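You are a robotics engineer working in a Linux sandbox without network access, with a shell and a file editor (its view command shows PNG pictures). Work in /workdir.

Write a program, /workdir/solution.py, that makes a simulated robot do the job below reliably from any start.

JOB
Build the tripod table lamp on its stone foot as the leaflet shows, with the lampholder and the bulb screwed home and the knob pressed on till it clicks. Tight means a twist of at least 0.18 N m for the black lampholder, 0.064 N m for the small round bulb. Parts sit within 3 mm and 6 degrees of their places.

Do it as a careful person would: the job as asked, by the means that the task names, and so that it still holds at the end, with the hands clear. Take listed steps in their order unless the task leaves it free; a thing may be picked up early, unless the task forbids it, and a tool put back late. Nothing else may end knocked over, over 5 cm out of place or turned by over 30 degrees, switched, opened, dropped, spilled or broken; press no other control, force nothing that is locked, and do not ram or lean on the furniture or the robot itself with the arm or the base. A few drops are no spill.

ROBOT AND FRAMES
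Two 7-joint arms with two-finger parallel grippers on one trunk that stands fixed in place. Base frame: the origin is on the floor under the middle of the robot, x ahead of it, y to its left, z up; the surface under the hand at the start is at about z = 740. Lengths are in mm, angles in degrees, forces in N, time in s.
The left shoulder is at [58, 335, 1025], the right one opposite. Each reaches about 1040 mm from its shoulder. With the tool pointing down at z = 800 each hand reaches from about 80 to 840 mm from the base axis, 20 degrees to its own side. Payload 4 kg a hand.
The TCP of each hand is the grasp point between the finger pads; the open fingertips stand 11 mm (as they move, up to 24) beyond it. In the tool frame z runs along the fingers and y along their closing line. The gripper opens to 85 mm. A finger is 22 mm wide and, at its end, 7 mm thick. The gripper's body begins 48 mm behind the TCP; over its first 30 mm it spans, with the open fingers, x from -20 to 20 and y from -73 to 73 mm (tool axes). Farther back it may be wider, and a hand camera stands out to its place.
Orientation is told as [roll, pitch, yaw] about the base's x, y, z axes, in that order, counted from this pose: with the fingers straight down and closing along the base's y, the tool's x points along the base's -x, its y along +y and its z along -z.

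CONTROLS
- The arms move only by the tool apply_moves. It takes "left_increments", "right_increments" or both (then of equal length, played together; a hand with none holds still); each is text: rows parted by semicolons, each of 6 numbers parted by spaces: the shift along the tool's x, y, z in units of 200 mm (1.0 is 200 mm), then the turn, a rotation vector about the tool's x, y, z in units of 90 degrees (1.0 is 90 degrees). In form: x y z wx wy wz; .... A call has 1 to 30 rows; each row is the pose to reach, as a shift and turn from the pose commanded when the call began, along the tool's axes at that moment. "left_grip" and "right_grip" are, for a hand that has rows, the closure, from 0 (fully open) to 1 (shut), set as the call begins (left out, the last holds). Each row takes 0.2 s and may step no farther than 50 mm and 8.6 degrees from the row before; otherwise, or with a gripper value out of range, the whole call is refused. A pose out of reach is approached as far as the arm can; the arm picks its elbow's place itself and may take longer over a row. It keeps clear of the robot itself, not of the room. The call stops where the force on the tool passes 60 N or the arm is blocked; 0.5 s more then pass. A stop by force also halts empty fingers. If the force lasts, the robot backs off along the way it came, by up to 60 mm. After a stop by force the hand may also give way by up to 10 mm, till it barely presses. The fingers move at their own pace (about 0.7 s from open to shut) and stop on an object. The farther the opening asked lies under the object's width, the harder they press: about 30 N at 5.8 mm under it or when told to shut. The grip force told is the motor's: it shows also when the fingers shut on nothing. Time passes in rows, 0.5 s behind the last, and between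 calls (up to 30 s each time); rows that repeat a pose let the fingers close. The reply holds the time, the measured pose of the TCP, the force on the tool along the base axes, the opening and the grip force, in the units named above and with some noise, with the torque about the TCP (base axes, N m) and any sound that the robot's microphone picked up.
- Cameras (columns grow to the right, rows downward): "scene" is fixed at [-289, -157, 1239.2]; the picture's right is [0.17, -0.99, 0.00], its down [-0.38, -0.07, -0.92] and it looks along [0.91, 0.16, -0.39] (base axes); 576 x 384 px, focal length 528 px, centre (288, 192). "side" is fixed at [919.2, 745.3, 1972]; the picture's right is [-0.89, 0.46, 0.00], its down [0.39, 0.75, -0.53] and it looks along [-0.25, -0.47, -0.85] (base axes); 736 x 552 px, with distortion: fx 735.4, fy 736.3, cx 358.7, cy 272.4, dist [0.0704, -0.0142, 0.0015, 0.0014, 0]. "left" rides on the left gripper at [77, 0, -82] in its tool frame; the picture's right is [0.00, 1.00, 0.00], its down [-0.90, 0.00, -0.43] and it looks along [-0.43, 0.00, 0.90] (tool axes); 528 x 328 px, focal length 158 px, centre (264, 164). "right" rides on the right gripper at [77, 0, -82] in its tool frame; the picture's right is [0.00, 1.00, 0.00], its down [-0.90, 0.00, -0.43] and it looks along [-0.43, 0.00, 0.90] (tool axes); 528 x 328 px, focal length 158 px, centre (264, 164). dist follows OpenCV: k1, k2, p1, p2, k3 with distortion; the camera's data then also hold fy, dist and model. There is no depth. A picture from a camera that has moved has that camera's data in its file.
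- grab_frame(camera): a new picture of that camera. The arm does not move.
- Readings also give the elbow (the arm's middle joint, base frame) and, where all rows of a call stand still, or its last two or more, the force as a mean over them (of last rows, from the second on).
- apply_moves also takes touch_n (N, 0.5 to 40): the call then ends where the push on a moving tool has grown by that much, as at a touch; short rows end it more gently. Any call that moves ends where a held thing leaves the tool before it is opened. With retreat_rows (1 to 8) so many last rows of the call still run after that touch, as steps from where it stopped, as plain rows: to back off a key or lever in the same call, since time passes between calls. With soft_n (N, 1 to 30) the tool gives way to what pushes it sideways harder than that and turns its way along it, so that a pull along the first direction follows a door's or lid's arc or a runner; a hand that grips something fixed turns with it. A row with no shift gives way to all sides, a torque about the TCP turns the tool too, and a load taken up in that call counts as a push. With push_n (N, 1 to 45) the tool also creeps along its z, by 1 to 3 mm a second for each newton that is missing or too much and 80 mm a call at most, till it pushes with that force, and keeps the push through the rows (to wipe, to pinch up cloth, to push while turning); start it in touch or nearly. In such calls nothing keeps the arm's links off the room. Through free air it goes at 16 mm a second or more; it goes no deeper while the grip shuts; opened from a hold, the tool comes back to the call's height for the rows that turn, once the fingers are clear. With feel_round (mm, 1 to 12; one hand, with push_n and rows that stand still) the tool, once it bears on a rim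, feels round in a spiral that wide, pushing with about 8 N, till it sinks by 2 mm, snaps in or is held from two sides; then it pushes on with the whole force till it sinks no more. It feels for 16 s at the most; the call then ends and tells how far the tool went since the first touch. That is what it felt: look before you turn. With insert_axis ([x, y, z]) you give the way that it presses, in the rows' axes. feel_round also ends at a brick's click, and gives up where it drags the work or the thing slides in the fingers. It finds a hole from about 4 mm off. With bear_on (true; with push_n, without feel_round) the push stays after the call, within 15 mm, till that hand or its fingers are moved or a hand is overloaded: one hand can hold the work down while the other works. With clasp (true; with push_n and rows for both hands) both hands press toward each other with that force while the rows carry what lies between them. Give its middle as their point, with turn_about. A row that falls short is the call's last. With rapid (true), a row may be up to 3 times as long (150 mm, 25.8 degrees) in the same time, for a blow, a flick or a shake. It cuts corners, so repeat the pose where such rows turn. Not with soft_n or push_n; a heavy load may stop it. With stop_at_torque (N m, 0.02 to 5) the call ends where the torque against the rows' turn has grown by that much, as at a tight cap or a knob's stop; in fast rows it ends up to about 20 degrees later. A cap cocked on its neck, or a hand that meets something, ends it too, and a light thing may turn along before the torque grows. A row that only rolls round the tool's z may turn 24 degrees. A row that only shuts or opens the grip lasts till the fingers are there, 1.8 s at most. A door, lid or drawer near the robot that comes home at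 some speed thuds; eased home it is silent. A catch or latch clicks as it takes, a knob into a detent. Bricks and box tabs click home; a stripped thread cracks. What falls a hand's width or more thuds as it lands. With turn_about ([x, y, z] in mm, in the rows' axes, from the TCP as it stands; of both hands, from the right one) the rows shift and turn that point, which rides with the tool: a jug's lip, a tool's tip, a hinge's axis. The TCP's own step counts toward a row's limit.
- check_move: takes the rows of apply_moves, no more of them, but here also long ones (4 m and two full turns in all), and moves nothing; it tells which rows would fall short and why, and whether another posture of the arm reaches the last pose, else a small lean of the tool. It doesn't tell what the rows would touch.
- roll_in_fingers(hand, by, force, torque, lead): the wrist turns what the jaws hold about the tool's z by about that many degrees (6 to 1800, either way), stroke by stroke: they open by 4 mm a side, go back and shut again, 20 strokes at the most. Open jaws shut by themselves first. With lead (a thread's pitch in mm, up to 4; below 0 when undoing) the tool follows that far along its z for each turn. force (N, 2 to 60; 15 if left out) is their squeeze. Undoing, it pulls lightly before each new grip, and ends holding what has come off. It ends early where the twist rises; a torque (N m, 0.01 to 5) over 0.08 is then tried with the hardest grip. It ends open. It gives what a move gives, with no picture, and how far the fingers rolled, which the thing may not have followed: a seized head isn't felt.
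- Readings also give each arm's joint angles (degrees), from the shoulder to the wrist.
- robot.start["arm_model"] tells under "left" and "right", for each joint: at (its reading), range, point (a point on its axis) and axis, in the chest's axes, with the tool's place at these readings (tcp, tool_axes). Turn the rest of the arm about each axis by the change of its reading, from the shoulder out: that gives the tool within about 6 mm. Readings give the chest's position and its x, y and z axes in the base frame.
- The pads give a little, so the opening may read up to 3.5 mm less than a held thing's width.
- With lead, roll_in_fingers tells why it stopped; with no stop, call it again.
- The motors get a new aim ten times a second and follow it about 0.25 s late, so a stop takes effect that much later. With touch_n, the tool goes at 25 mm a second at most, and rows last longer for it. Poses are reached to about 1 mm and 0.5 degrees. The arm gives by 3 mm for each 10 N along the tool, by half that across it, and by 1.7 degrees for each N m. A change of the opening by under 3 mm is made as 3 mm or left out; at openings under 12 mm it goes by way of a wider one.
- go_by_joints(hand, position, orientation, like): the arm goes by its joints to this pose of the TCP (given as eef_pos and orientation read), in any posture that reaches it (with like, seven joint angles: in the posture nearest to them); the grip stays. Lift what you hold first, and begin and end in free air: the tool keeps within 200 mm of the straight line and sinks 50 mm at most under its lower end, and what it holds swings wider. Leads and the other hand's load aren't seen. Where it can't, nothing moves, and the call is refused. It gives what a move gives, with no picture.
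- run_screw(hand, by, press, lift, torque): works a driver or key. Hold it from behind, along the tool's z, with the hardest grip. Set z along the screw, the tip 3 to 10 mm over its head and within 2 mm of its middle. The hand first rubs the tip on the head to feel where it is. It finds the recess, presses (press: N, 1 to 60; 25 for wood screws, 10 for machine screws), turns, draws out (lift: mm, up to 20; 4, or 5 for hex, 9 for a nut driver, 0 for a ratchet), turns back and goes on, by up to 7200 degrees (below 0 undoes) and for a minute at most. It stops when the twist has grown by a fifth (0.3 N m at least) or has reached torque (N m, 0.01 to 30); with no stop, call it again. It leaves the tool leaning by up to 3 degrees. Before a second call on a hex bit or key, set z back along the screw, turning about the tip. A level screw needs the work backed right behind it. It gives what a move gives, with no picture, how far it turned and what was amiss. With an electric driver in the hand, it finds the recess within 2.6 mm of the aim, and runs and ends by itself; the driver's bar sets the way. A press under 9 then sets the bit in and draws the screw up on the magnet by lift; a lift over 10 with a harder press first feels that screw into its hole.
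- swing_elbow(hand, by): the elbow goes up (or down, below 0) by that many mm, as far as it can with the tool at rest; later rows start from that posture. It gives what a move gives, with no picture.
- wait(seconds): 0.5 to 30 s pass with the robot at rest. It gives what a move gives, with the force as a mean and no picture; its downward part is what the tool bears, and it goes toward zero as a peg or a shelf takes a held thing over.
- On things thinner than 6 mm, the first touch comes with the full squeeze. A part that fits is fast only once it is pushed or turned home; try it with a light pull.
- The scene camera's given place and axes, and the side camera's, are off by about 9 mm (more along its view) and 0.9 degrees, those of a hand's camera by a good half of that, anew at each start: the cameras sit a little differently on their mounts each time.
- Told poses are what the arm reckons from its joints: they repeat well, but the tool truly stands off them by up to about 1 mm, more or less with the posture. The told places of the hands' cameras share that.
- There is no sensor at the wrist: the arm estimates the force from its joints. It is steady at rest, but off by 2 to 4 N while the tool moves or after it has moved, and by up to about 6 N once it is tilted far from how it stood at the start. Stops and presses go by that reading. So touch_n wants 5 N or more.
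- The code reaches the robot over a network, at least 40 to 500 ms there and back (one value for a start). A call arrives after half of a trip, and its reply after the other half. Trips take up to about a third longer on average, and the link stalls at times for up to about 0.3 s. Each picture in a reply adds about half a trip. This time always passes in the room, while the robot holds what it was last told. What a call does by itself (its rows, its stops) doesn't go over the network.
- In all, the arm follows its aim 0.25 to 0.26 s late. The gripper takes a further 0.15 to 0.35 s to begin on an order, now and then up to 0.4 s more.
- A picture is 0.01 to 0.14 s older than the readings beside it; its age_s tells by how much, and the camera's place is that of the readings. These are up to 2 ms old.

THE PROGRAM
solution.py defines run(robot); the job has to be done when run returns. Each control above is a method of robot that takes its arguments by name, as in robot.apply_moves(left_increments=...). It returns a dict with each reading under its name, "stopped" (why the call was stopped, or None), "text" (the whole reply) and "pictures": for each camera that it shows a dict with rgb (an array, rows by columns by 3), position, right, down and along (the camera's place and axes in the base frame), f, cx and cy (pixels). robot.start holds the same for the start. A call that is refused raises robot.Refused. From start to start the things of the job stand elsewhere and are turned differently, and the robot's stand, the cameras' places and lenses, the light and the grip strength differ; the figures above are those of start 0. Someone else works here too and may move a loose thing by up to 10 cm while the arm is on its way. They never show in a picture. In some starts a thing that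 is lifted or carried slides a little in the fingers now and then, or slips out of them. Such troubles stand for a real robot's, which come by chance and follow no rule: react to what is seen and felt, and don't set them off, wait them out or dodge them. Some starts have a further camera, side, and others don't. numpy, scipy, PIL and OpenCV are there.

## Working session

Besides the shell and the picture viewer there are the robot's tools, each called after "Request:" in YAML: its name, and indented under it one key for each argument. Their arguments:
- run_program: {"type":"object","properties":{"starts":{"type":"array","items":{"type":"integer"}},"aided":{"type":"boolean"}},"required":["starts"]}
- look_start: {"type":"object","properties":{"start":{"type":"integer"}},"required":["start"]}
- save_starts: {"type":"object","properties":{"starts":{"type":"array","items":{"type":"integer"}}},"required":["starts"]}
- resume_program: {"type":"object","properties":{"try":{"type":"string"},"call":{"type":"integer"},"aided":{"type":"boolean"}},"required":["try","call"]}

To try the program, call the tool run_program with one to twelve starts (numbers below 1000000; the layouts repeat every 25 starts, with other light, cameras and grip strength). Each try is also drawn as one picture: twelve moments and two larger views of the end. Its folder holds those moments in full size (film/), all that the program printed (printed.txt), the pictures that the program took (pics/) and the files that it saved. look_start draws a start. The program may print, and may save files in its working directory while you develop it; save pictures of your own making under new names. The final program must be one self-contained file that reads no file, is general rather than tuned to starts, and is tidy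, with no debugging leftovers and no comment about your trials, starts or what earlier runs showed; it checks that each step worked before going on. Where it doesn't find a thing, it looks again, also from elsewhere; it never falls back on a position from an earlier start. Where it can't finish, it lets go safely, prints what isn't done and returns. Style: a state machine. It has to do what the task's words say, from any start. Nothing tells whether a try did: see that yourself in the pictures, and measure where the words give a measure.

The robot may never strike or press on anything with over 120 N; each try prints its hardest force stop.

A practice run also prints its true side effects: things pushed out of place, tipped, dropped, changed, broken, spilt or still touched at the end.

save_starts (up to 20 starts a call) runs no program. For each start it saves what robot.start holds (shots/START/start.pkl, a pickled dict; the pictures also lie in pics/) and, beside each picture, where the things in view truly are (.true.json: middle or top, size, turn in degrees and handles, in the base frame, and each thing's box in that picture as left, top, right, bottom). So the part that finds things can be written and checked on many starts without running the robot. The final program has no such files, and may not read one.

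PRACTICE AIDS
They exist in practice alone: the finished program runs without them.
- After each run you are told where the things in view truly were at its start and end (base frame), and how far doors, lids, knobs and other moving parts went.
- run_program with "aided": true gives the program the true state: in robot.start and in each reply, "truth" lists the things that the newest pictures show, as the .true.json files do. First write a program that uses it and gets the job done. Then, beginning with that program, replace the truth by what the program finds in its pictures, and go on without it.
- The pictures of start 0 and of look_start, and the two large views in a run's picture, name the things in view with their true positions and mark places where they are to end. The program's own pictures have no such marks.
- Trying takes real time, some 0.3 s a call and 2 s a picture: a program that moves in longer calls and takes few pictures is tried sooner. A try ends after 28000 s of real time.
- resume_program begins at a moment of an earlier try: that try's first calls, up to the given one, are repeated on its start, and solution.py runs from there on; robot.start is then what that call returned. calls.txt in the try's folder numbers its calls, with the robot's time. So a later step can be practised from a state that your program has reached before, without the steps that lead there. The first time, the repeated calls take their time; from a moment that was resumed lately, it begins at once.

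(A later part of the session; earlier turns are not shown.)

```bash
cd /workdir; cat src/g_bench.py
```

```text
# ---------------------------------------------------------------- getting about and finding things

# Where to look for the foot: the hand, and the bearing and distance from its shoulder.
OVERVIEWS = ((0, -25, 600), (0, 15, 480), (1, 20, 600), (1, -20, 520), (0, 55, 480), (1, 50, 480))
# What is looked for, and how: the spacing of the places and the turns that are tried, and the least match of colours and edges.
SEARCHES = {"foot": (8, (0,), 1.1), "leaflet": (10, range(0, 360, 5), 1.3), "shade": (6, (0,), 1.0),
            "board": (6, range(0, 360, 8), 0.85), "rack": (6, range(0, 360, 8), 1.25),
            "tube": (4, (0,), 1.2), "cup": (5, (0,), 1.2), "collar": (5, (0,), 1.25)}
KIT_SPREAD, MOVE_SPREAD, FALL_SPREAD = 480, 150, 250
ROUND_ABOUT = [0 * UP] + [heading(way) * 140 for way in (0, 120, 240)]
GLIMPSED, RECOGNISED, UNMISTAKABLE = 1.3, 1.4, 1.6  # ratings
OVERHEAD = 325  # the least height of a camera over the table at which the fingers clear the foot's rod


class Moved(Trouble):
    """A thing is not where it was last seen."""

    def __init__(self, name):
        super().__init__("the %s is not where it was" % name)
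        self.name = name


def seats(scene, name):
    """The free places where a part can stand in something, as (base, slot)."""
    part = PARTS[name]
    return part.homes(scene) + [("foot", path[0].shifted(UP * (part.rest - part.seat))) for path in part.paths(scene)]


def gone(view, thing, others, slack=1.0):
    """Whether a picture shows too few of a thing's edges for it to be there."""
    share, count = support([view], thing, others, slack)
    return count >= 10 and share < 0.42 - 3 / count


def rating(views, thing, others):
    """How well the pictures show a thing where it is, by its colours and its edges."""
    share, count = support(views, thing, others)
    return 1.5 * likeness(views, thing.shape, thing.frame.p[None], thing.frame.R)[0] + share * count / (count + 8)


def settle(scene, views, names, mounts=()):
    """Fits these things, with what stands in them, to the pictures; one that they do not show well stays where it was."""
    groups = [scene.group(name) for name in names]
    for reaches in ((4, 3, 2), (2, 1.5, 1.5)) if groups else ():
        fit(views, dict.fromkeys(groups, ON_TABLE), reaches, scene.standing(), mounts=mounts)
    for group in groups:
        log("settle", group.name, group.frame.p - scene[group.name].frame.p, group.frame.yaw, *support(views, group, scene.standing()))  #dbg
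        if support(views, group, scene.standing())[0] > 0.55:
            scene.place(group.name, group.frame)


def variants(views, thing, inner):
    """A thing that may be propped up on something: as guessed, tipped to suit the colours, and a leg rolled over from there too."""
    yield thing.at(thing.frame)
    tipped = thing.at(tumbled(views, thing, inner.out(WHOLE[thing.kind].middle)))
    yield tipped
    if thing.kind == "leg":
        yield thing.at(tipped.frame * inner * LEG_ROLL * inner.inverse())


def sightings(scene, name, views, centre, half):
    """Where the pictures may show a part that could lie anyhow round this place: (rating, frame), the likeliest first."""
    part, kind, others, close = PARTS[name], name.split()[0], scene.standing(), half < 100
    places = Heights(scene.cloud(["leaflet"]), margin=5).surfaces(area(centre, half, 3 if close else 4.5, TABLE_Z))
    guesses, seated, found, props = [], [], [], cKDTree(scene.cloud())
    for base, slot in seats(scene, name):
        thing, rocks = Thing(name, scene[base].frame * slot), base == "rack"
        if norm((thing.frame.out(WHOLE[kind].middle) - centre)[:2]) < half + 40:
            guesses.append((thing.at(thing.frame), Frame()))
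            fit(views, {thing: (0.7, 0.7, 1, 3 * rocks, 0, 1)}, (8, 5, 3) * rocks + (2, 1.5), others, thing.frame.R)
            seated.append((rating(views, thing, others) + 0.3 * close, thing.frame))
    for shape, inner in RESTS[kind][not part.stands:]:
        for turns in np.arange(0, 360, 10 if part is LEG else 30).reshape(2, -1) if 1 < inner.lean < 179 else [[0]]:
            frames = scan(views, shape, places, yaws(turns), 4 - close - (len(turns) > 1))
            guesses += [(Thing(name, frame, shape), inner) for frame in frames]
    for thing, inner in guesses:
        fit(views, {thing: ON_TABLE}, (4, 3), others)
        if name in MARKS:
            turn_by_marks(views, thing, *MARKS[name])
        fit(views, {thing: ON_TABLE}, (2, 1.5), others)
        found.append((rating(views, thing, others), thing.frame * inner))
        for loose in variants(views, thing, inner) if close else ():
            fit(views, {loose: (8, 8, 8, 15, 15, 15)}, (6, 4, 3, 2, 1.5), others, pivot=inner.out(WHOLE[kind].middle))
            cloud = (loose.frame * inner).out(WHOLE[kind].cloud)
            rise = cloud[:, 2].min() - TABLE_Z
            doubt = 0.05 if props.query(cloud)[0].min() < 7 else 0.3 if rise > 2 else 0.15
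            found.append((rating(views, loose, others) - doubt - 0.1 * max(0.0, -2 - rise), loose.frame * inner))
    parts = cKDTree(scene.cloud(set(scene.things) - set(PARTS)))
    found = [(quality - np.mean(parts.query(frame.out(WHOLE[kind].cloud))[0] < 3), frame) for quality, frame in found]
    return sorted(seated + found, key=lambda entry: -entry[0])


def right_way_round(views, thing, others, before):
    """The thing's frame, or that with its ends swapped: whichever the pictures show, else the one that points as it did before."""
    ends, axis = [thing.frame, thing.frame * thing.shape.flip], unit(thing.shape.middle)
    if thing.kind in EITHER_WAY_UP:
        return min(ends, key=lambda frame: frame.lean)
    marks = []
    for frame in ends:
        end = Thing(thing.name, frame, ENDS["leg"] if thing.kind == "leg" else thing.shape)
        fit(views, {end: (1.5,) * 6}, (2, 1.5, 1.5), others, pivot=thing.shape.middle)
        end.shape = ENDS[thing.kind]
        seen = [support(views, end, others, slack) for slack in (0.4, 0.7, 1.0)]
        habit = (25 if thing.kind == "leg" else 3) * (frame.R @ axis) @ (before.R @ axis)
        marks.append(np.mean([(share - 0.3) * count for share, count in seen]) + habit)
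    log("ends", np.array(marks))  #dbg
    return ends[np.argmax(marks)]


class Bench:
    """The two hands and the scene they work in."""

    def __init__(self, robot):
        self.robot, self.scene = robot, Scene()
        self.hands = [Hand(robot, "left"), Hand(robot, "right")]
        self.busy, self.doubts, self.fallen = list(self.hands), [], set()

    def nearest(self, point):
        return min(self.hands, key=lambda hand: norm(hand.shoulder - point))

    def other(self, hand):
        return self.hands[hand is self.hands[0]]

    def cross(self, hand, goal):
        """Goes over everything to the lowest free place above the goal."""
        heights, skin = Heights(self.scene.cloud(), self.scene.unseen_top), hand.skin
        start, end = hand.aim, hand.unwound(goal)
        for _ in range(3):
            start, end = (hand.within_reach(heights.above(pose, skin)) for pose in (start, end))
        route = find_route(hand, start, end, skin, heights)
        if route is None:
            raise Trouble("the %s hand has no free way" % hand.side)
        rise, crossing, descent, roomy = route
        for stretch, step in (([start] + rise, 20), (crossing, 45 if roomy else 20), (descent, 20)):
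            if stretch and (len(stretch) > 1 or norm(stretch[0].p - hand.aim.p) > 1):
                sinking = stretch[-1].p[2] < min(hand.aim.p[2], hand.aloft(stretch[-1]).p[2]) - 10
                pace = GENTLY if sinking else {"step": step}
                hand.sweep(thinned(hand.aim, stretch, step, step / 5.5), turn_step=step / 5.5, **pace)

    def park(self, hand):
        if not (hand.wound_up and hand.straighten()):
            self.cross(hand, hand.parked())
            hand.go_by_joints(hand.aim, PLAIN_POSTURE)

    def travel(self, hand, goal):
        for other in self.busy:
            if other is not hand:
                self.park(other)
        self.busy = [hand]
        if hand.wound_up and norm(goal.p - hand.aim.p) + abs(wrap(goal.azimuth - hand.aim.azimuth)) > 60:
            hand.straighten()
        self.cross(hand, goal)

    def approach(self, hand, goal):
        self.travel(hand, goal)
        if norm(goal.p - hand.aim.p) > 1:
            hand.move(goal, **GENTLY)

    def look_at(self, hand, point, twist, height, tilt=25, beyond=0):
        """A picture from this height over a point of the table and so far beyond it, or as near to that as is free and in reach."""
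        azimuth = bearing(point - hand.shoulder) + twist
        eye = np.array([point[0], point[1], TABLE_Z + height]) + heading(azimuth) * beyond
        pose = Pose(eye - tool_axes(azimuth, tilt) @ CAMERA_MOUNT.p, azimuth, tilt)
        self.travel(hand, hand.within_reach(hand.unwound(pose), 8))
        return hand.look()

    def look_round(self, hand, point, height=430, beyond=0):
        views = [self.look_at(hand, point, twist, height, beyond=beyond) for twist in (-75, 0, 75)]
        if not hand.mount.known:
            seat_camera(views)
        return views

    def find(self, name, views, centre, half):
        """Looks for a thing that stands on the table, in these pictures and round a place; tells whether they show it."""
        scene = self.scene
        thing = scene.group(name) if name in scene.things else joined(name, Frame(), TRAYS.get(name, {}))
        others, with_legs = scene.standing(thing.members), name == "foot" and thing.members & set(RACK_SLOTS)
        spacing, turns, least = (6, range(-56, 57, 8), 0.85) if with_legs else SEARCHES[name]
        for view in views if "leaflet" in scene.things else ():
            view.blank(scene["leaflet"])
        places = Heights(scene.cloud(thing.members), margin=5).free(area(centre, half, spacing, TABLE_Z))
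        found = []
        for frame in scan(views, thing.shape, places, yaws(thing.frame.yaw + np.array(turns))):
            candidate = thing.at(frame)
            if name in MARKS and not with_legs:
                fit(views, {candidate: ON_TABLE}, (4, 3), others)
                turn_by_marks(views, candidate, *MARKS[name])
            fit(views, {candidate: ON_TABLE}, (4, 3, 2), others)
            colours = likeness(views, thing.shape, candidate.frame.p[None], candidate.frame.R)[0]
            found.append((colours + support(views, candidate, others, 1.5)[0], candidate.frame))
        quality, frame = max(found, key=lambda entry: entry[0])
        log("find", name, frame.p, frame.yaw, np.array([q for q, _ in found]))  #dbg
        if quality > least:
            fresh = name not in scene.things
            scene.place(name, frame)
            for rider, slot in TRAYS.get(name, {}).items() if fresh else ():
                scene.seat(rider, name, slot)
        return quality > least

    def find_foot(self):
        """Finds the foot; gives the hand that has looked at it and its pictures."""
        for index, way, distance in OVERVIEWS:
            spot = self.hands[index].shoulder + heading(way) * distance
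            views = [self.look_at(self.hands[index], spot, 0, 445)]
            guess = scan(views, SHAPES["foot"], area(spot, 450, 8, TABLE_Z), [EYE], 1)[0].p
            log("overview", guess, likeness(views, SHAPES["foot"], guess[None]))  #dbg
            if likeness(views, SHAPES["foot"], guess[None])[0] > 0.45:
                hand = self.nearest(guess)
                views = self.look_round(hand, guess)
                if self.find("foot", views, guess, MOVE_SPREAD):
                    return hand, views
        raise Trouble("the foot is nowhere to be seen")

    def survey(self):
        """Finds all things of the job."""
        self.busy = [hand for hand in self.busy if not hand.straighten()]
        hand, views = self.find_foot()
        centre, seen = self.scene["foot"].frame.p, list(views)
        spots = [centre + heading(bearing(centre) + way) * 260 for way in (90, 180, -90, 0)]
        while True:
            missing = [name for name in SEARCHES if name not in self.scene.things and not self.find(name, seen, centre, KIT_SPREAD)]
            if not missing:
                break
            if not spots:
                raise Trouble("not to be seen: the " + ", the ".join(missing))
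            seen = views + self.look_round(self.nearest(spots[0]), spots.pop(0), 400)
        self.scene.mark_ground()
        views = self.calibrate(hand, views)
        for twist in (60, -60, 120, -120):
            views.append(self.look_at(hand, self.scene["foot"].frame.p, twist, OVERHEAD))
            self.confirm(views[-1:], "foot", 5)
            if turn_by_shaft(views[6:], self.scene["foot"]):
                return
        raise Trouble("the knob's shaft is not to be seen")

    def calibrate(self, hand, views=None):
        """Fits the camera's mount to pictures of the things from far and near; gives these pictures."""
        scene = self.scene
        hand.set_opening(FULL_OPENING)
        views = views or self.look_round(hand, scene["foot"].frame.p, 400)
        views += [self.look_at(hand, scene["board"].frame.p, twist, 200, 10) for twist in (70, -70, 0)]
        views.append(self.look_at(hand, scene["foot"].frame.p, 0, OVERHEAD))
        seat_camera(views)
        settle(scene, views, [group.name for group in scene.groups(["leaflet"])], [hand.mount])
        log("mount", hand.side, hand.mount.offset)  #dbg
        hand.mount.fitted = True
        return views

    def ready(self, hand):
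        """Tells whether the hand's camera was calibrated already, and sees to it if not."""
        was_fitted = hand.mount.fitted
        if not was_fitted:
            self.calibrate(hand)
        return was_fitted

    def search(self, hand, name):
        """Looks for a thing that is no longer where it was: from above that place, then from round about."""
        centre = self.scene[name].frame.p
        for shift in ROUND_ABOUT:
            if self.find(name, self.look_round(hand, centre + shift, 380, -180 * bool(hand.load)), centre, MOVE_SPREAD + norm(shift)):
                return
        raise Trouble("the %s is nowhere to be seen" % name)

    def clear_view(self, hand):
        self.travel(hand, hand.aloft(hand.aim))
        if not hand.load:
            hand.set_opening(FULL_OPENING)

    def examine(self, hand, name, frame):
        """Takes a close look at a part that seems to be at this frame; tells whether it is thereabouts, and notes how."""
        scene, shape, part = self.scene, WHOLE[name.split()[0]], PARTS[name]
        middle = frame.out(shape.middle)
        scene.place(name, frame, shape)
        self.clear_view(hand)
        views = [self.look_at(hand, middle, twist, middle[2] - TABLE_Z + 140, tilt, beyond)
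                 for twist, tilt, beyond in ((-135, 0, 77), (-45, 0, 77), (0, 15, 0), (45, 0, 77), (135, 0, 77))]
        del scene.things[name]
        settle(scene, views, [base for base in ("foot", *TRAYS) if norm((scene[base].frame.p - middle)[:2]) < 100])
        quality, frame = sightings(scene, name, views, middle, 45)[0]
        log("examine", name, quality, frame.out(shape.middle), "lean %.1f" % frame.lean, "axis", frame.R[:, 2])  #dbg
        witness(self, name, views, frame)  #dbg
        if quality < RECOGNISED:
            return False
        scene.place(name, right_way_round(views, Thing(name, frame, shape), scene.standing(), scene.last_seen[name]), shape)
        if name in MARKS:
            turn_by_marks(views, scene[name], *MARKS[name])
        for base, slot in seats(scene, name):
            off = (scene[base].frame * slot).inverse() * scene[name].frame
            sunk, square = np.clip(off.p[2], part.seat - part.rest, 0), off.lean < 8 and (part is not LEG or abs(off.yaw) < 15)
            if square and norm(off.p[:2]) < 3 and abs(off.p[2] - sunk) < 3.5:
                scene.seat(name, base, slot.shifted(UP * sunk) if base == "foot" else slot * off)
                log("seated", name, base, off.p, off.lean)  #dbg
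        return True

    def seek(self, hand, name):
        """Finds a part that is not in the scene: where it was last seen, or from above that place, or from round about."""
        scene, last = self.scene, self.scene.last_seen[name]
        if not hand.load and name not in self.fallen and self.examine(hand, name, last):
            return
        self.fallen.discard(name)
        self.clear_view(hand)
        for shift, known in [(shift, scene.standing()) for shift in ROUND_ABOUT] + [(0 * UP, [scene["leaflet"]])]:
            views = self.look_round(hand, last.p + shift, 350, -50)
            for view, thing in itertools.product(views, known):
                view.blank(thing)
            tried = []
            for quality, frame in sightings(scene, name, views, last.p + shift, FALL_SPREAD):
                middle = frame.out(WHOLE[name.split()[0]].middle)
                if quality > GLIMPSED and len(tried) < 3 and all(norm(middle - other) > 35 for other in tried):
                    log("glimpse", name, quality, middle, frame.lean)  #dbg
                    tried.append(middle)
                    if hand.load and quality > UNMISTAKABLE:
                        return scene.place(name, frame, WHOLE[name.split()[0]])
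                    if not hand.load and self.examine(hand, name, frame):
                        return
        raise Hopeless("the %s is nowhere to be seen" % name)

    def confirm(self, views, name, turning=2.0):
        """Fits a thing, and what it stands with, to these pictures. The newest of them must show it."""
        scene = self.scene
        group, others = scene.group(scene.base_of(name)), scene.standing()
        before = group.frame  #dbg
        fit(views, {group: (*ON_TABLE[:5], turning)}, (4, 3, 2, 1.5), others)
        log("confirm", group.name, group.frame.p - before.p, wrap(group.frame.yaw - before.yaw), *support(views[-1:], group, others))  #dbg
        if gone(views[-1], group, others):
            raise Moved(group.name)
        scene.place(group.name, group.frame)
        if name != group.name:
            thing, play = scene[name].at(scene[name].frame), 0.3 if name in RACK_SLOTS else 2.0
            fit(views, {thing: (play, play, 0, 0, 0, 0)}, (2, 1.5, 1.5), others)
            if group.name == "rack" and gone(views[-1], thing, others):
                fit(views, {thing: (play, play, 0, 3, 0, 0)}, (8, 5, 3, 2, 1.5), others, thing.frame.R)
            log("confirm", name, thing.frame.p - scene[name].frame.p, *support(views[-1:], thing, others))  #dbg
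            if gone(views[-1], thing, others):
                raise Moved(name)
            scene.seat(name, group.name, group.frame.inverse() * thing.frame)

    def mind_neighbours(self, view, name):
        """Checks that the things round this one are still where they were."""
        scene = self.scene
        singles = [scene[rider] for rider in scene.slots("board")]
        for thing in scene.groups(["leaflet"]) + singles:
            near = norm(thing.frame.p - scene[name].frame.p) < 300
            if near and self.doubts.count(thing.name) < 3 and gone(view, thing, scene.standing(), 2.0):
                log("neighbour", thing.name, *support([view], thing, scene.standing(), 2.0))  #dbg
                self.doubts.append(thing.name)
                raise Moved(thing.name)
```

```bash
cd /workdir; cat src/h_fitting.py src/i_job.py
```

```text
# ---------------------------------------------------------------- fitting the parts

KNOB_HEIGHT = 16.0
MEETING = np.array([430.0, 60.0, 1120.0])
TIGHT = "the twist at the wrist rose"


def spiral(way, stretch, pitch=0.95):
    """Offsets to try round an aim, the likeliest first, where the doubt is so many times greater along this bearing."""
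    points = np.array([((i + j % 2 / 2) * pitch, j * 0.866 * pitch, 0) for i in range(-9, 10) for j in range(-5, 6)])
    order = np.argsort(np.hypot(points[:, 0] / stretch, points[:, 1]), kind="stable")
    return list(standing(0, 0, 0, way).out(points[order]))


class Fitter(Bench):
    """Takes the parts and puts them together."""

    def __init__(self, robot):
        super().__init__(robot)
        self.rolled = 0.0

    def take(self, name, plan):
        hand = plan.hand

        def grasp():
            return levelled(spun(self.scene[name].frame, plan.spin) * plan.grip, UP * (finger_tip(plan.width) - 6))
        hand.set_opening(plan.wide)
        self.travel(hand, hand.aloft(grasp()))
        views = [hand.look()]
        self.confirm(views, name)
        self.mind_neighbours(views[0], name)
        self.approach(hand, grasp().shifted(UP * 25))
        views.append(hand.look())
        self.confirm(views, name)
        hand.move(grasp().shifted(UP * 20))
        hand.move(grasp(), step=3, touch_n=8)
        hand.grasp(self.scene[name].at(spun(self.scene[name].frame, plan.spin)), plan.grip, plan.width)

    def shift_foot(self, plan):
        """Carries the foot to its site, just clear of the table, and looks where it has come to stand."""
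        hand = plan.hand
        self.take("foot", plan)
        hand.load = None
        hand.rise(10, step=3)
        for frame in plan.path[2:-1]:
            if hand.follow([hand.pose_for(frame.shifted(-UP * 20))], step=8, turn_step=3):
                break
        hand.lower(hand.aim.shifted(-UP * 12), force=12, step=1)
        self.scene.place("foot", standing(*hand.carried.p[:2], TABLE_Z, hand.carried.yaw - plan.spin))
        self.let_go(hand, FOOT.wide)
        self.confirm([self.look_at(hand, self.scene["foot"].frame.p, twist, OVERHEAD) for twist in (-50, 50)], "foot", 10)

    def shove(self, name, plan):
        """Pushes a part along with the shut fingers."""
        hand, (above, start, end) = plan.hand, plan.path
        self.travel(hand, hand.aloft(above))
        self.confirm([hand.look()], name)
        hand.set_opening(0)
        self.approach(hand, above)
        hand.move(start, step=2.5, touch_n=8)
        self.scene.remove(name)
        self.scene.last_seen[name] = self.scene.last_seen[name].shifted(end.p - start.p)
        hand.lower(end, force=8)
        hand.move(hand.aim.shifted((start.p - end.p) / 10), step=2)
        hand.rise(40)

    def let_go(self, hand, opening, rise=45):
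        hand.release(opening)
        hand.rise(rise)

    def lay(self, name, plan):
        """Lowers the part till it touches the table, and lets go of it."""
        hand = plan.hand
        self.approach(hand, hand.pose_for(plan.path[0].shifted(UP * 25)))
        hand.lower(hand.pose_for(plan.path[0].shifted(-UP * 15)))
        self.scene.last_seen[name] = plan.path[0]
        self.let_go(hand, plan.wide)

    def tip_out(self, name, hand):
        """Lets go of a leg just over the table with the hand leaning aside, so that it comes to lie flat and not on edge."""
        cloud, paths = self.scene.cloud(), list(berths(self.scene, name, hand, hand.carried.R))[-1][2]
        ways = [(hand.unwound(hand.pose_for(path[0].shifted(UP * 14))), side) for path in paths for side in (1, -1)]
        rooms = [min(min(hand.ease(pose) / 3, clearance(pose, 40, cloud)) for pose in (level, level.rolled(50 * side)))
                 for level, side in ways]
        log("tip out", max(rooms))  #dbg
        if max(rooms, default=0) < 2:
            raise Hopeless("there is no room to turn the %s over" % name)
        level, side = ways[np.argmax(rooms)]
        self.approach(hand, level)
        self.scene.last_seen[name] = hand.carried
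        hand.play([level.rolled(angle * side) for angle in np.linspace(0, 50, 8)])
        hand.release(40)
        clear, angles = level.shifted(UP * 15 - hand.aim.R[:, 2] * 30), np.linspace(slope(hand.aim), 0, 8)
        hand.play([clear.rolled(angle * side) for angle in angles])

    def aim(self, plan):
        """Brings the part over its place, and takes a fresh bearing on both; after a miss, by the closest picture alone."""
        hand, base = plan.hand, plan.base

        def hover():
            return hand.pose_for(self.scene[base].frame * plan.path[-1])
        self.travel(hand, hand.aloft(hover().shifted(-heading(hover().azimuth) * (120 if plan.width > 50 else 60))))
        views = [hand.look()]
        self.confirm(views, base)
        self.mind_neighbours(views[0], base)
        for _ in range(3):
            self.approach(hand, hover())
            views.append(hand.look())
            if hand.track(views[-1], self.scene.standing()) < 1.2:
                break
        self.confirm(views[-1:] if hand.misses % 2 else views, base)
        hand.move(*[hand.pose_for(self.scene[base].frame * frame) for frame in plan.path[:0:-1]], **GENTLY)

    def probe(self, hand, mouth, depth):
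        """Comes down on the mouth, free of the arm's own small errors, and goes on till it touches; gives the level then."""
        force, pace = (5.5, 0.6) if hand.load.kind == "leg" else (7.0, 1.0)
        for above, step in ((10, 3.0), (6, 2.0), (3, 1.5)):
            if hand.lower(hand.pose_for(mouth.shifted(UP * above)), step=step):
                return hand.level
            hand.trim(hand.hold.p)
        for down, step in ((min(depth, 7), pace), (depth - 9, 3.0), (depth, 1.5)):
            goal = hand.pose_for(mouth.shifted(-UP * down))
            if goal.p[2] < hand.aim.p[2] - 0.5 and hand.lower(goal, force if step < 1 else 7.0, step):
                break
        return hand.level

    def insert(self, hand, mouth, gap, tries):
        """Feels the load into a place that lies this gap below its mouth, trying round the aim where it meets a rim."""
        nominal = mouth.p[2] - TABLE_Z
        offsets, rims, self.rolled = [], [], 0.0
        for _ in range(tries):
            if not offsets:
                offsets, rims = spiral(hand.aim.azimuth, 2.2 if hand.slid else 1.01), [nominal] * 2
                if gap < 6:
                    rims = [self.probe(hand, mouth.shifted(heading(hand.aim.azimuth + 90) * 4.5), 6)] * 2
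                    log("rim", rims[0])  #dbg
                    hand.rise(8, step=3)
            log("offset", offsets[0][:2])  #dbg
            level = self.probe(hand, mouth.shifted(offsets.pop(0)), gap + 6.5)
            log("try", hand.load.name, "level %.1f" % level, "off", (hand.carried.p - mouth.p)[:2], "F", hand.force)  #dbg
            if level < nominal - gap - 4.5:
                hand.rise(nominal + 12 - level, step=4)
                break
            if level < np.median(rims[-3:]) - gap + min(6, 0.3 * gap):
                return
            on_rim = -4 < level - nominal < 10
            touch = (hand.tool, mouth.p[2] - 0.5) if on_rim else None
            rims += [level] if on_rim else []
            hand.rise(max(4.0, nominal + 12 - level), step=4)
            if hand.track(hand.look(), self.scene.standing(), touch) > 1.2:
                offsets = []
        hand.misses += 1
        raise Misfit("the %s does not go in" % hand.load.name)

    def inspect(self, hand):
        """Shows the load to the other hand's camera from the side; tells whether that showed how it sits in the fingers."""
        other, side = self.other(hand), hand.outward
        self.ready(other)
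        place = MEETING * (1, side, 1)
        self.travel(hand, Pose(place, 0, 0))
        self.busy.append(other)
        self.cross(other, Pose(place + (0, -170 * side, 48) - tool_axes(90 * side, 58) @ CAMERA_MOUNT.p, 90 * side, 58))
        for azimuth in (0, -25, 25):
            hand.move(Pose(place, azimuth, 0))
            hand.rest()
            share, slide = slide_from_aside(other.look(), hand.tool, hand.opening, hand.load.at(hand.carried))
            log("inspect", share, slide.p[::2], turn_of(slide.R)[1])  #dbg
            if share > 0.55:
                hand.hold, hand.imprint, hand.slid = slide * hand.hold, None, True
                hand.track(hand.look())
                return True
        return False

    def leave(self, name, plan):
        """Lets go of a part that is in its place, and draws the hand clear."""
        hand, part = plan.hand, PARTS[name]
        self.scene.seat(name, "foot", plan.path[0])
        if part is LEG:
            hand.release(17)
            out = self.scene[name].frame.R[:, 0]
            hand.move(hand.aim.shifted(out * 4 + UP * 12), hand.aim.shifted(out * 10 + UP * 45), step=8)
        else:
            self.let_go(hand, part.wide, 30)

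    def press_knob(self, hand):
        """Presses the knob with the edge of the shut fingers till it clicks."""
        hand.set_opening(0)
        edge = hand.aim.R @ (2 - PAD_HALF, 0, finger_tip(0))
        on_top = Pose(self.scene["knob"].frame.p + UP * KNOB_HEIGHT - edge, hand.aim.azimuth, hand.aim.tilt)
        for step, ahead in ((1.5, 0), (3.0, 2.5), (4.5, 1)):
            pose = on_top.shifted(heading(on_top.azimuth) * ahead)
            hand.move(pose.shifted(UP * 14), pose.shifted(UP * 5), step=5)
            hand.lower(pose.shifted(-UP * 25), force=38, step=step)
            note(hand, "pressed")  #dbg
            hand.move(pose.shifted(UP * 25), step=8)
            if hand.clicked:
                return
        raise Trouble("the knob does not click")

    def screw(self, name, plan):
        """Turns a part that sits on its thread till it is tight."""
        hand, part, (lead, torque) = plan.hand, PARTS[name], THREADS[name]
        self.scene.seat(name, "foot", plan.path[0])
        if hand.slid:
            hand.release(part.wide)
            hand.move(levelled(self.scene[name].frame.shifted(UP * (part.rest - part.seat)) * plan.grip), step=2, turn_step=2)
        hand.load = None
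        for _ in range(6):
            hand.reply = self.robot.roll_in_fingers(hand=hand.side, by=720, force=20, torque=torque, lead=lead)
            self.rolled += float(re.search(r"fingers rolled: (-?[\d.]+)", hand.reply["text"]).group(1))
            tight, lost = TIGHT in (hand.reply["stopped"] or ""), hand.emptied
            log("rolled", self.rolled, hand.reply["stopped"], hand.tool.p)  #dbg
            if tight or lost:
                break
        hand.aim = hand.measured()
        self.let_go(hand, max(part.wide, hand.opening))
        hand.reset_aim()
        if lost:
            self.fallen.add(name)
            raise Moved(name)
        if not tight or self.rolled / 360 * lead < (part.rest - part.seat) / 2:
            raise Trouble("the %s has not been screwed home" % name)

    def seen_in_place(self, name, hand):
        """Looks whether the part stands in its place on the lamp."""
        scene = self.scene
        self.travel(hand, hand.aloft(hand.aim))
        views = [hand.look()]
        self.confirm(views, "foot", 6 if name in THREADS else 2)
        thing = scene[name].at(scene[name].frame)
        fit(views, {thing: (1, 1, 1, 2, 2, 2)}, (3, 2, 1.5), scene.standing())
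        share, count = support(views, thing, scene.standing())
        off = scene[name].frame.inverse() * thing.frame
        log("check", name, off.p, turn_of(off.R), share, count)  #dbg
        return share > 0.5 and count >= 15 and norm(off.p) < 3


# ---------------------------------------------------------------- the job

ATTEMPTS, MISSES = 12, 3
POOR = -32.0


class Job:
    """The state machine. Each state is a method that gives the next one; a Trouble leads to `recover`."""

    def __init__(self, robot):
        self.robot, self.fitter = robot, Fitter(robot)
        self.to_do = list(PARTS)
        self.plan = self.trouble = None
        self.surveyed = self.sited = self.tidied = False
        self.failures = self.shifts = 0

    def run(self):
        state = self.survey
        while state:
            TAG[0] = state.__name__ + " " + (self.to_do or [""])[0]  #dbg
            checkpoint(self, state)  #dbg
            try:
                state = state()
            except (Trouble, self.robot.Refused) as trouble:
                log("TROUBLE", trouble)  #dbg
                self.trouble = trouble
                self.failures += ATTEMPTS // 3 if isinstance(trouble, Hopeless) else 1
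                state = None if state == self.give_up else self.recover if self.failures < ATTEMPTS + 4 else self.give_up

    @property
    def scene(self):
        return self.fitter.scene

    @property
    def name(self):
        return self.to_do[0]

    @property
    def hand(self):
        """The hand that holds something, or else the one that was at work."""
        return max(self.fitter.busy + self.fitter.hands, key=lambda hand: bool(hand.load))

    @property
    def fastened(self):
        """Whether the part in turn is one that is screwed or pressed on."""
        return self.name in ("knob", *THREADS)

    def survey(self):
        self.fitter.survey()
        self.surveyed, self.failures = True, 0
        return self.site

    def site(self):
        """Brings the foot to where all the remaining steps can be done, or else the next one, unless it stands there."""
        scene, hands, good_enough = self.scene, self.fitter.hands, -17 - 8 * self.shifts
        site = choose_site(scene, hands, self.to_do, good_enough)
        self.sited = site is scene["foot"].frame
        site = site or choose_site(scene, hands, self.to_do[:1], good_enough)
        if site is None or self.shifts > ATTEMPTS:
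            raise Hopeless("there is no place to fit the %s" % self.name)
        if site is scene["foot"].frame:
            self.shifts = 0
            return self.choose
        self.plan = plan_shift(scene, site, hands)
        if self.fitter.ready(self.plan.hand):
            self.shifts += 1
            self.fitter.shift_foot(self.plan)
        return self.site

    def choose(self):
        """Plans the part's way onto the lamp; or, where it has come to lie badly, to a better place first."""
        scene, hands, ready = self.scene, self.fitter.hands, stands_ready(self.scene, self.name)
        if self.failures >= ATTEMPTS:
            return self.give_up
        plan = plan_part(scene, self.name, hands)
        if not ready or self.failures and not self.tidied and self.name not in scene.riders and (not plan or plan.worth < POOR):
            plan = plan_rest(scene, self.name, hands) or plan or plan_rest(scene, self.name, hands, edges=(7, -7))
            plan = plan or plan_shove(scene, self.name, hands)
        if not plan and not ready:
            scene.remove(self.name)
            raise Hopeless("there is no getting hold of the %s" % self.name)
        if not plan:
            return self.site
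        self.plan = plan
        log("=====", self.name, plan.hand.side, levelled(plan.grip or plan.path[1]).tilt, levelled(plan.grip or plan.path[1]).azimuth, plan.worth)  #dbg
        describe(self) if plan.grip else log("shove", plan.path[1].p, plan.path[2].p - plan.path[1].p)  #dbg
        return self.choose if not self.fitter.ready(plan.hand) else self.take if plan.grip else self.shove

    def shove(self):
        self.fitter.shove(self.name, self.plan)
        self.failures += 1
        self.fitter.seek(self.plan.hand, self.name)
        return self.choose

    def take(self):
        hand = self.plan.hand
        self.fitter.take(self.name, self.plan)
        if self.scene.base_of(self.name) == "foot":
            return self.fasten
        self.scene.remove(self.name)
        hand.rise(30, step=6)
        hand.track(hand.look())
        return self.carry

    def carry(self):
        if self.plan.base:
            self.fitter.aim(self.plan)
            return self.insert
        if PARTS[self.name] is LEG and self.plan.path[0].lean > 100:
            self.fitter.tip_out(self.name, self.plan.hand)
        else:
            self.fitter.lay(self.name, self.plan)
        return self.take_stock

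    def insert(self):
        part, plan = PARTS[self.name], self.plan
        mouth, rest = (part.mouth, part.rest) if plan.base == "foot" else (SHAPES[plan.base].height, plan.path[0].p[2])
        place = self.scene[plan.base].frame * plan.path[0]
        plan.hand.clicked = False
        self.fitter.insert(plan.hand, place.shifted(UP * (mouth - plan.path[0].p[2])), mouth - rest, min(8 + 5 * self.failures, 26))
        if plan.base == "foot":
            return self.fasten
        self.scene.last_seen[self.name] = place
        self.fitter.let_go(plan.hand, plan.wide)
        return self.take_stock

    def take_stock(self):
        """Looks how a part has come to rest that was put down to be taken afresh."""
        self.failures, self.tidied = self.failures + 1, True
        self.fitter.seek(self.plan.hand, self.name)
        return self.choose

    def fasten(self):
        if self.name in THREADS:
            self.fitter.screw(self.name, self.plan)
        else:
            self.fitter.leave(self.name, self.plan)
        if self.name == "knob":
            self.fitter.press_knob(self.plan.hand)
        return self.check

    def check(self):
        if not self.fitter.seen_in_place(self.name, self.plan.hand) and not self.fastened:
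            self.scene.remove(self.name)
            self.fitter.seek(self.plan.hand, self.name)
            if self.scene.base_of(self.name) != "foot":
                raise Trouble("the %s has not stayed in its place" % self.name)
        self.to_do.pop(0)
        self.failures, self.tidied = 0, False
        return self.finish if not self.to_do else self.choose if self.sited else self.site

    def recover(self):
        """Gets the hand clear, and notes what has fallen or been moved."""
        scene, hand = self.scene, self.hand
        hand.rest(1.0)
        if hand.load and hand.emptied:
            scene.last_seen[self.name], hand.load, self.tidied = hand.carried, None, False
            self.fitter.fallen.add(self.name)
        if self.plan and hand is self.plan.hand and not hand.load:
            hand.set_opening(max(hand.opening, self.plan.wide))
        if "fell short" in str(self.trouble) or "blocked" in str(self.trouble):
            hand.reset_aim()
            hand.straighten()
        else:
            hand.rise(30)
        if not hand.load and self.failures >= ATTEMPTS:
            return self.give_up
        return self.look_again if self.surveyed else self.survey

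    def look_again(self):
        """Finds what is not where it was, and takes the work up where it stands."""
        scene, hand = self.scene, self.hand
        moved = getattr(self.trouble, "name", None)
        if moved in PARTS:
            scene.remove(moved)
        elif moved:
            self.fitter.search(hand, moved)
            self.sited &= moved != "foot"
        for name in self.to_do[bool(hand.load):]:
            if name not in scene.things and self.failures < ATTEMPTS:
                self.fitter.seek(hand, name)
        if hand.load:
            return self.replan
        if scene.base_of(self.name) == "foot" and not self.fastened:
            return self.check
        return self.choose if self.sited or not stands_ready(scene, self.name) else self.site

    def replan(self):
        """Finds a new way for the part in the fingers: onto the lamp or, if that keeps failing, down to be taken afresh."""
        scene, name, hand = self.scene, self.name, self.hand
        stubborn = self.failures >= ATTEMPTS or hand.misses >= MISSES
        if isinstance(self.trouble, Misfit) and hand.load.kind == "leg":
            stubborn |= not self.fitter.inspect(hand)
        grip, ways = hand.hold.inverse(), [way for way in berths(scene, name, hand, hand.carried.R) if not (stubborn and way[1])]
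        plan = self.plan.base == "foot" and not stubborn and plan_put(scene, name, hand, grip)
        plan = plan or plan_down(scene, self.plan._replace(grip=grip), name, ways, fixed=True)
        if not plan:
            raise Hopeless("there is no way to put the %s down" % name)
        self.plan = plan
        describe(self)  #dbg
        return self.carry

    def finish(self):
        for hand in self.fitter.busy:
            self.fitter.cross(hand, hand.parked())
        print("The lamp is built.")

    def give_up(self):
        print("Not done: %s (%s)." % (", ".join(self.to_do), self.trouble))
        hand = self.hand
        if hand.load:
            hand.lower(hand.aim.at_height(TABLE_Z), step=4)
            self.fitter.let_go(hand, self.plan.wide)
        for hand in self.fitter.busy:
            self.fitter.cross(hand, hand.parked())


def run(robot):
    Job(robot).run()
```

```bash
cd /workdir; ls runs/049_start303 | head -20; grep -n -i "fell short\|TROUBLE\|glimpse\|examine\|go_by\|STAGE\|drop" runs/049_start303/log.txt | cut -c1-220 | tail -60; cat x15.py | head -80
```

```text
calls.txt
ck_047_choose_knob.pkl
ck_047_site_knob.pkl
ck_074_recover_knob.pkl
ck_121_choose_knob.pkl
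ck_149_insert_knob.pkl
ck_154_fasten_knob.pkl
ck_164_choose_leg1.pkl
ck_189_insert_leg1.pkl
ck_195_fasten_leg1.pkl
ck_201_choose_leg2.pkl
ck_227_insert_leg2.pkl
ck_233_fasten_leg2.pkl
ck_239_choose_leg3.pkl
ck_265_insert_leg3.pkl
ck_271_fasten_leg3.pkl
ck_277_choose_collar.pkl
ck_314_choose_collar.pkl
ck_338_insert_collar.pkl
ck_344_fasten_collar.pkl
29:[157|13] DROP knob [223.8 140.9 969.5]
30:[157|13] TROUBLE the knob has slipped out of the fingers
31:[170|16] glimpse knob 2.05 [230.05 123.95 765.1 ] 0.00
33:[225|21] examine knob 2.04 [229.97 123.86 765.1 ] lean 0.0 axis [0. 0. 1.]
132:[488|67] DROP sleeve [238.2 215.8 969.8]
133:[488|67] TROUBLE the sleeve has slipped out of the fingers
134:[493|67] TROUBLE the right hand was stopped: fell short
136:[518|72] examine sleeve 0.68 [187.66 227.37 747.85] lean 0.0 axis [0. 0. 1.]
137:[522|72] TROUBLE the right hand was stopped: fell short
139:[545|77] examine sleeve 0.66 [180.5  185.29 747.85] lean 0.0 axis [0. 0. 1.]
140:[550|77] TROUBLE the right hand was stopped: fell short
142:[577|82] examine sleeve 0.72 [192.03 254.62 747.06] lean 90.0 axis [ 1.   -0.03  0.  ]
143:[582|82] TROUBLE the right hand was stopped: fell short
145:[606|87] examine sleeve 0.68 [181.5  187.56 747.85] lean 0.0 axis [0. 0. 1.]
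146:[611|87] TROUBLE the right hand was stopped: fell short
147:[612|87] go_by_joints refused
149:[634|92] examine sleeve 0.81 [246.69 201.65 747.85] lean 0.0 axis [0. 0. 1.]
150:[639|92] TROUBLE the right hand was stopped: fell short
151:[640|92] go_by_joints refused
153:[662|97] examine sleeve 0.76 [182.11 182.36 747.85] lean 0.0 axis [0. 0. 1.]
154:[666|97] TROUBLE the right hand was stopped: fell short
156:[689|102] examine sleeve 0.71 [183.2  255.92 747.85] lean 0.0 axis [0. 0. 1.]
157:[693|102] TROUBLE the right hand was stopped: fell short
158:[694|102] go_by_joints refused
160:[715|107] examine sleeve 0.73 [192.21 254.56 747.06] lean 90.0 axis [1.   0.01 0.  ]
161:[719|107] TROUBLE the right hand was stopped: fell short
163:[742|112] examine sleeve 0.68 [185.08 247.67 747.85] lean 0.0 axis [0. 0. 1.]
164:[747|112] TROUBLE the right hand was stopped: fell short
166:[770|117] examine sleeve 0.74 [192.12 254.93 747.06] lean 90.0 axis [ 1.   -0.02  0.  ]
167:[774|117] TROUBLE the right hand was stopped: fell short
ORDER=[n for n in PARTS]; NO=start_no(); RNG=np.random.default_rng(NO)
DROP={n for i,n in enumerate(ORDER) if (i-NO)%3==0 and not n.startswith('leg') and n!='shade'}
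FORCED=[0,0]
_aim=Fitter.aim
def aim(s,plan):
    h=plan.hand; name=h.load.name
    if plan.base=='foot' and name in DROP:
        DROP.discard(name); g=h.aim
        q=g.p+np.r_[RNG.uniform(-30,30,2),0]
        s.travel(h,h.aloft(h.within_reach(h.unwound(Pose(np.r_[q[:2],g.p[2]],g.azimuth,g.tilt)),5)))
        h.play([h.aim]*3,min(85,plan.width+8)); h.play([h.aim],0); log('DROP',name,h.tool.p); FORCED[:]=[RNG.random()<0.5,1]; h.mind_load()
    _aim(s,plan)
Fitter.aim=aim
_plan_rest=plan_rest
def plan_rest(scene,name,hands,last=False,edges=(0,)):
    if last: return _plan_rest(scene,name,hands,last,edges)
    if FORCED[0] and plan_shove(scene,name,hands): return None
    if FORCED[1]:
        FORCED[1]=0; p=_plan_rest(scene,name,hands,last,(7,-7)); log('EDGE',bool(p))
        if p: return p
    return _plan_rest(scene,name,hands,last,edges)
_shove=Job.shove
def shove(J):
    FORCED[0]=0; return _shove(J)
Job.shove=shove
```

```bash
cd /workdir; sed -n 128,146p runs/049_start303/log.txt | cut -c1-220; ls runs/049_start303 | grep -v ck_; ls runs/049_start303 | grep ck_ | tail -8; cat tr.sh; cat hooks.py | head -90
```

```text
[477|66] confirm board [-0.26 -0.22  0.  ] 0.12 1.00 77
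[477|66] confirm sleeve [0.1  0.19 0.  ] 1.00 24
[481|66] grasp sleeve op 14.40 off [-0.23  0.15  0.37] [ 0.05 -0.2  -0.07]
[483|67] track sleeve [ 0.55 -0.82] turn [0.  0.1] under [-0.02  0.02  1.01] margin 0.0 
[488|67] DROP sleeve [238.2 215.8 969.8]
[488|67] TROUBLE the sleeve has slipped out of the fingers
[493|67] TROUBLE the right hand was stopped: fell short
[514|72] settle board [-0.07  0.22  0.  ] -98.29 0.97 858
[518|72] examine sleeve 0.68 [187.66 227.37 747.85] lean 0.0 axis [0. 0. 1.]
[522|72] TROUBLE the right hand was stopped: fell short
[541|77] settle board [-0.04 -0.05  0.  ] -98.32 0.97 858
[545|77] examine sleeve 0.66 [180.5  185.29 747.85] lean 0.0 axis [0. 0. 1.]
[550|77] TROUBLE the right hand was stopped: fell short
[573|82] settle board [-0.1   0.12  0.  ] -98.26 0.97 857
[577|82] examine sleeve 0.72 [192.03 254.62 747.06] lean 90.0 axis [ 1.   -0.03  0.  ]
[582|82] TROUBLE the right hand was stopped: fell short
[602|87] settle board [0.15 0.05 0.  ] -98.28 0.98 857
[606|87] examine sleeve 0.68 [181.5  187.56 747.85] lean 0.0 axis [0. 0. 1.]
[611|87] TROUBLE the right hand was stopped: fell short
calls.txt
film
film.png
log.txt
looks.pkl
pics
printed.txt
shots.pkl
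solution.py
trace.txt
ck_488_recover_sleeve.pkl
ck_514_recover_sleeve.pkl
ck_539_recover_sleeve.pkl
ck_564_recover_sleeve.pkl
ck_590_recover_sleeve.pkl
ck_615_recover_sleeve.pkl
ck_641_recover_sleeve.pkl
ck_667_recover_sleeve.pkl
#!/bin/bash
# tr.sh RUN from to
awk -v a=$2 -v b=$3 '/^[0-9]+ /{n=$1} n>=a && n<=b' runs/$1/trace.txt | grep -v " wait \|grab_frame" | tr '\n' '~' | sed 's/~ *=>/ =>/g; s/~ *!!/ !!/g' | tr '~' '\n' | sed 's/apply_moves//; s/_increments//; s/ T\[[^]]*\]//; s/  */ /g; s/\[ /[/g; s/ \]/]/g; s/the force on the tool changed by as much as was asked; the commanded pose now lies on the row.s line, as far along as the tool got/TOUCH/' | cut -c1-${4:-280}
import pickle,time,builtins,os,sys,traceback
np.set_printoptions(precision=2,suppress=True,linewidth=170)
SHOTS=[]; T0=time.time(); TAG=['']
def log(*a):
    builtins.print('[%d|%d]'%(time.time()-T0,len(SHOTS)),*[('%.2f'%x if isinstance(x,float) else x) for x in a],file=open('log.txt','a'))
def keep(hand,picture):
    SHOTS.append(dict(tag=TAG[0],cam=hand.side,pic=picture,last={k:v for k,v in hand.reply.items() if k not in('pictures','text','truth')},mount=hand.mount.offset.copy(),load=hand.load and (hand.load.name,hand.hold.p,hand.hold.R),known=hand.mount.known))
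def dump():
    pickle.dump(SHOTS,open('shots.pkl','wb'))
def note(hand,what=''):
    r=hand.reply; snd=[l for l in r['text'].splitlines() if 'sound' in l.lower() or 'heard' in l.lower()]
    log(what,hand.side,'p',hand.tool.p,'d',hand.tool.p-hand.aim.p,'F',hand.force,'op',hand.opening,'g',hand.read('gripper_force'),'stop',r['stopped'],snd,'J',np.round(hand.read('joint angles')).astype(int),'ease %.0f tw %.0f'%(hand.ease(hand.aim),hand.twist(hand.aim)))
class Traced:
    def __init__(s,robot): s.robot=robot; s.start=robot.start; s.Refused=robot.Refused; s.n=0; s.truth=None
    def __getattr__(s,name):
        f=getattr(s.robot,name)
        def call(**k):
            r=f(**k); s.n+=1
            if name=='grab_frame':
                txt='#%d'%len(SHOTS); T=r.get('truth'); s.truth=T.get('things',T) if isinstance(T,dict) else T
            else:
                h=k.get('hand') or ('left' if 'left_increments' in k else 'right' if 'right_increments' in k else None)
                a={x:(('%d rows -> '%(y.count(';')+1))+str(np.array([float(q) for q in y.split(';')[-1].split()])*[200,200,200,90,90,90]) if x.endswith('increments') else y) for x,y in k.items()}
                extra=[l for l in r['text'].splitlines() if not l.startswith(('left_','right_','chest','t: ','left joints allow','right joints allow'))]
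                txt='%s'%a
                if h and h+'_eef_pos' in r: txt+='\n      => t%s p%s o%s F%s T%s op%s J%s'%(r['t'],r[h+'_eef_pos'],r[h+'_orientation'],r[h+'_wrist_force'],r[h+'_torque'],r[h+'_opening'],np.round(r[h+'_joint angles']).astype(int))
                if extra: txt+='\n      !! '+' | '.join(extra)
            builtins.print(s.n,name,txt,file=open('trace.txt','a'))
            return r
        return call

def start_no():
    try: return int(os.getcwd().split('start')[-1])
    except Exception: return 0

def fr(f): return None if f is None else (f.p,f.R)
def unfr(f): return None if f is None else Frame(*f)
def checkpoint(J,state):
    B=J.fitter; name=state.__name__
    if name not in('site','choose','insert','fasten','recover','take_stock'): return
    P=J.plan
    d=dict(n=B.robot.n,state=name,things={k:fr(t.frame) for k,t in B.scene.things.items()},riders={k:(b,fr(f)) for k,(b,f) in B.scene.riders.items()},top=B.scene.unseen_top,ground=B.scene.ground and B.scene.ground.corners,
       hands=[dict(aim=(h.aim.p,h.aim.azimuth,h.aim.tilt),mount=(h.mount.offset,h.mount.known,h.mount.fitted),load=h.load and h.load.name,hold=fr(h.hold),slid=h.slid,imprint=h.load and h.imprint and {k:v for k,v in h.imprint.__dict__.items() if k!='shape'},held_at=h.held_at) for h in B.hands],busy=[h.side for h in B.busy],
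       plan=P and (P.worth,P.hand.side,fr(P.grip),P.width,P.wide,P.spin,P.base,[fr(f) for f in P.path]),whole=[k for k,t in B.scene.things.items() if t.shape is WHOLE.get(t.kind)],last_seen={k:fr(f) for k,f in B.scene.last_seen.items()},fallen=B.fallen,trouble=J.trouble and (type(J.trouble).__name__,str(J.trouble),getattr(J.trouble,'name',None)),
       plain={k:v for k,v in J.__dict__.items() if isinstance(v,(bool,int,float,str,list,set))})
    fn='ck_%03d_%s_%s.pkl'%(B.robot.n,name,(J.to_do or [''])[0].replace(' ',''))
    pickle.dump(d,open(fn,'wb'))
    if name in('choose','recover'): dump()
def restore(J,d):
    B=J.fitter; B.scene.unseen_top=d['top']; B.scene.ground=None if d.get('ground') is None else Solid(d['ground'])
    for k,f in d['things'].items(): B.scene.place(k,unfr(f),WHOLE[k.split()[0]] if k in d.get('whole',()) else None)
    B.scene.riders={k:(b,unfr(f)) for k,(b,f) in d['riders'].items()}
    for h,s in zip(B.hands,d['hands']):
        h.aim=Pose(*s['aim']); h.mount.offset,h.mount.known,h.mount.fitted=s['mount']; h.load=s['load'] and Thing(s['load'],Frame()); h.hold=unfr(s['hold']); h.slid=s.get('slid',False); h.held_at=s['held_at']
        if s.get('imprint'): h.imprint=Imprint.__new__(Imprint); h.imprint.__dict__.update(s['imprint']); h.imprint.shape=WHOLE[h.load.kind]
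    B.busy=[h for h in B.hands if h.side in d['busy']]; B.robot.n=d['n']; J.__dict__.update(d['plain']); B.fallen=d.get('fallen',set()); B.scene.last_seen={k:unfr(f) for k,f in d.get('last_seen',{}).items()}
    if d['plan'] and len(d['plan'])==5: w,side,g,sp,path=d['plan']; p=PARTS[J.name]; d['plan']=(w,side,g,p.width,p.wide,sp,'foot',path)
    if d['plan']: w,side,g,wd,wi,sp,base,path=d['plan']; J.plan=Plan(w,next(h for h in B.hands if h.side==side),unfr(g),wd,wi,sp,base,[unfr(f) for f in path])
    if d['trouble']: c,m,n=d['trouble']; J.trouble=Moved(n) if c=='Moved' else globals().get(c,Trouble)(m)
    for h in B.hands: h.rest()
    return getattr(J,d['state'])
LOOKS=[]
NAMES={'knob':'knob','collar':'collar','bead':'bead','sleeve':'neck sleeve','cup':'cup','holder':'lampholder','cover':'cover','bulb':'bulb','tube':'tube','shade':'lampshade','leg':'lamp leg'}
def witness(B,name,views,frame):
    kind=name.split()[0]; m=frame.out(WHOLE[kind].middle); sc=B.scene
    T=[t for t in getattr(B.robot,'truth',None) or [] if NAMES[kind] in t['name']]
    t=min(T,key=lambda t:norm(t['centre']-m),default=None)
    if t: log('   true',np.array(t['centre']),'tilt',t['tilt'],'yaw',t['yaw'],'err',m-t['centre'])
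    LOOKS.append(dict(name=name,shots=(len(SHOTS)-len(views),len(SHOTS)),true=t,frame=fr(frame),things={k:fr(x.frame) for k,x in sc.things.items()},riders={k:(b,fr(x)) for k,(b,x) in sc.riders.items()},last=fr(sc.last_seen[name])))
    pickle.dump(LOOKS,open('looks.pkl','wb'))
def describe(J):
    P=J.plan
    if P.base!='foot':
        pick=levelled(spun(J.scene[J.name].frame,P.spin)*P.grip).tilt if J.name in J.scene.things else None
        log('retrieve',J.name,'to',P.base,P.path[0].p,'lean %.0f'%P.path[0].lean,'pick',pick,'put',levelled(P.path[0]*P.grip).tilt,'width',P.width,'worth',P.worth)
def run(robot):
    J=Job(Traced(robot))
    if CK:
        first=restore(J,CK); J.survey=first
    try: J.run()
    except Exception: log(traceback.format_exc())
    log('END',J.to_do); dump()
```

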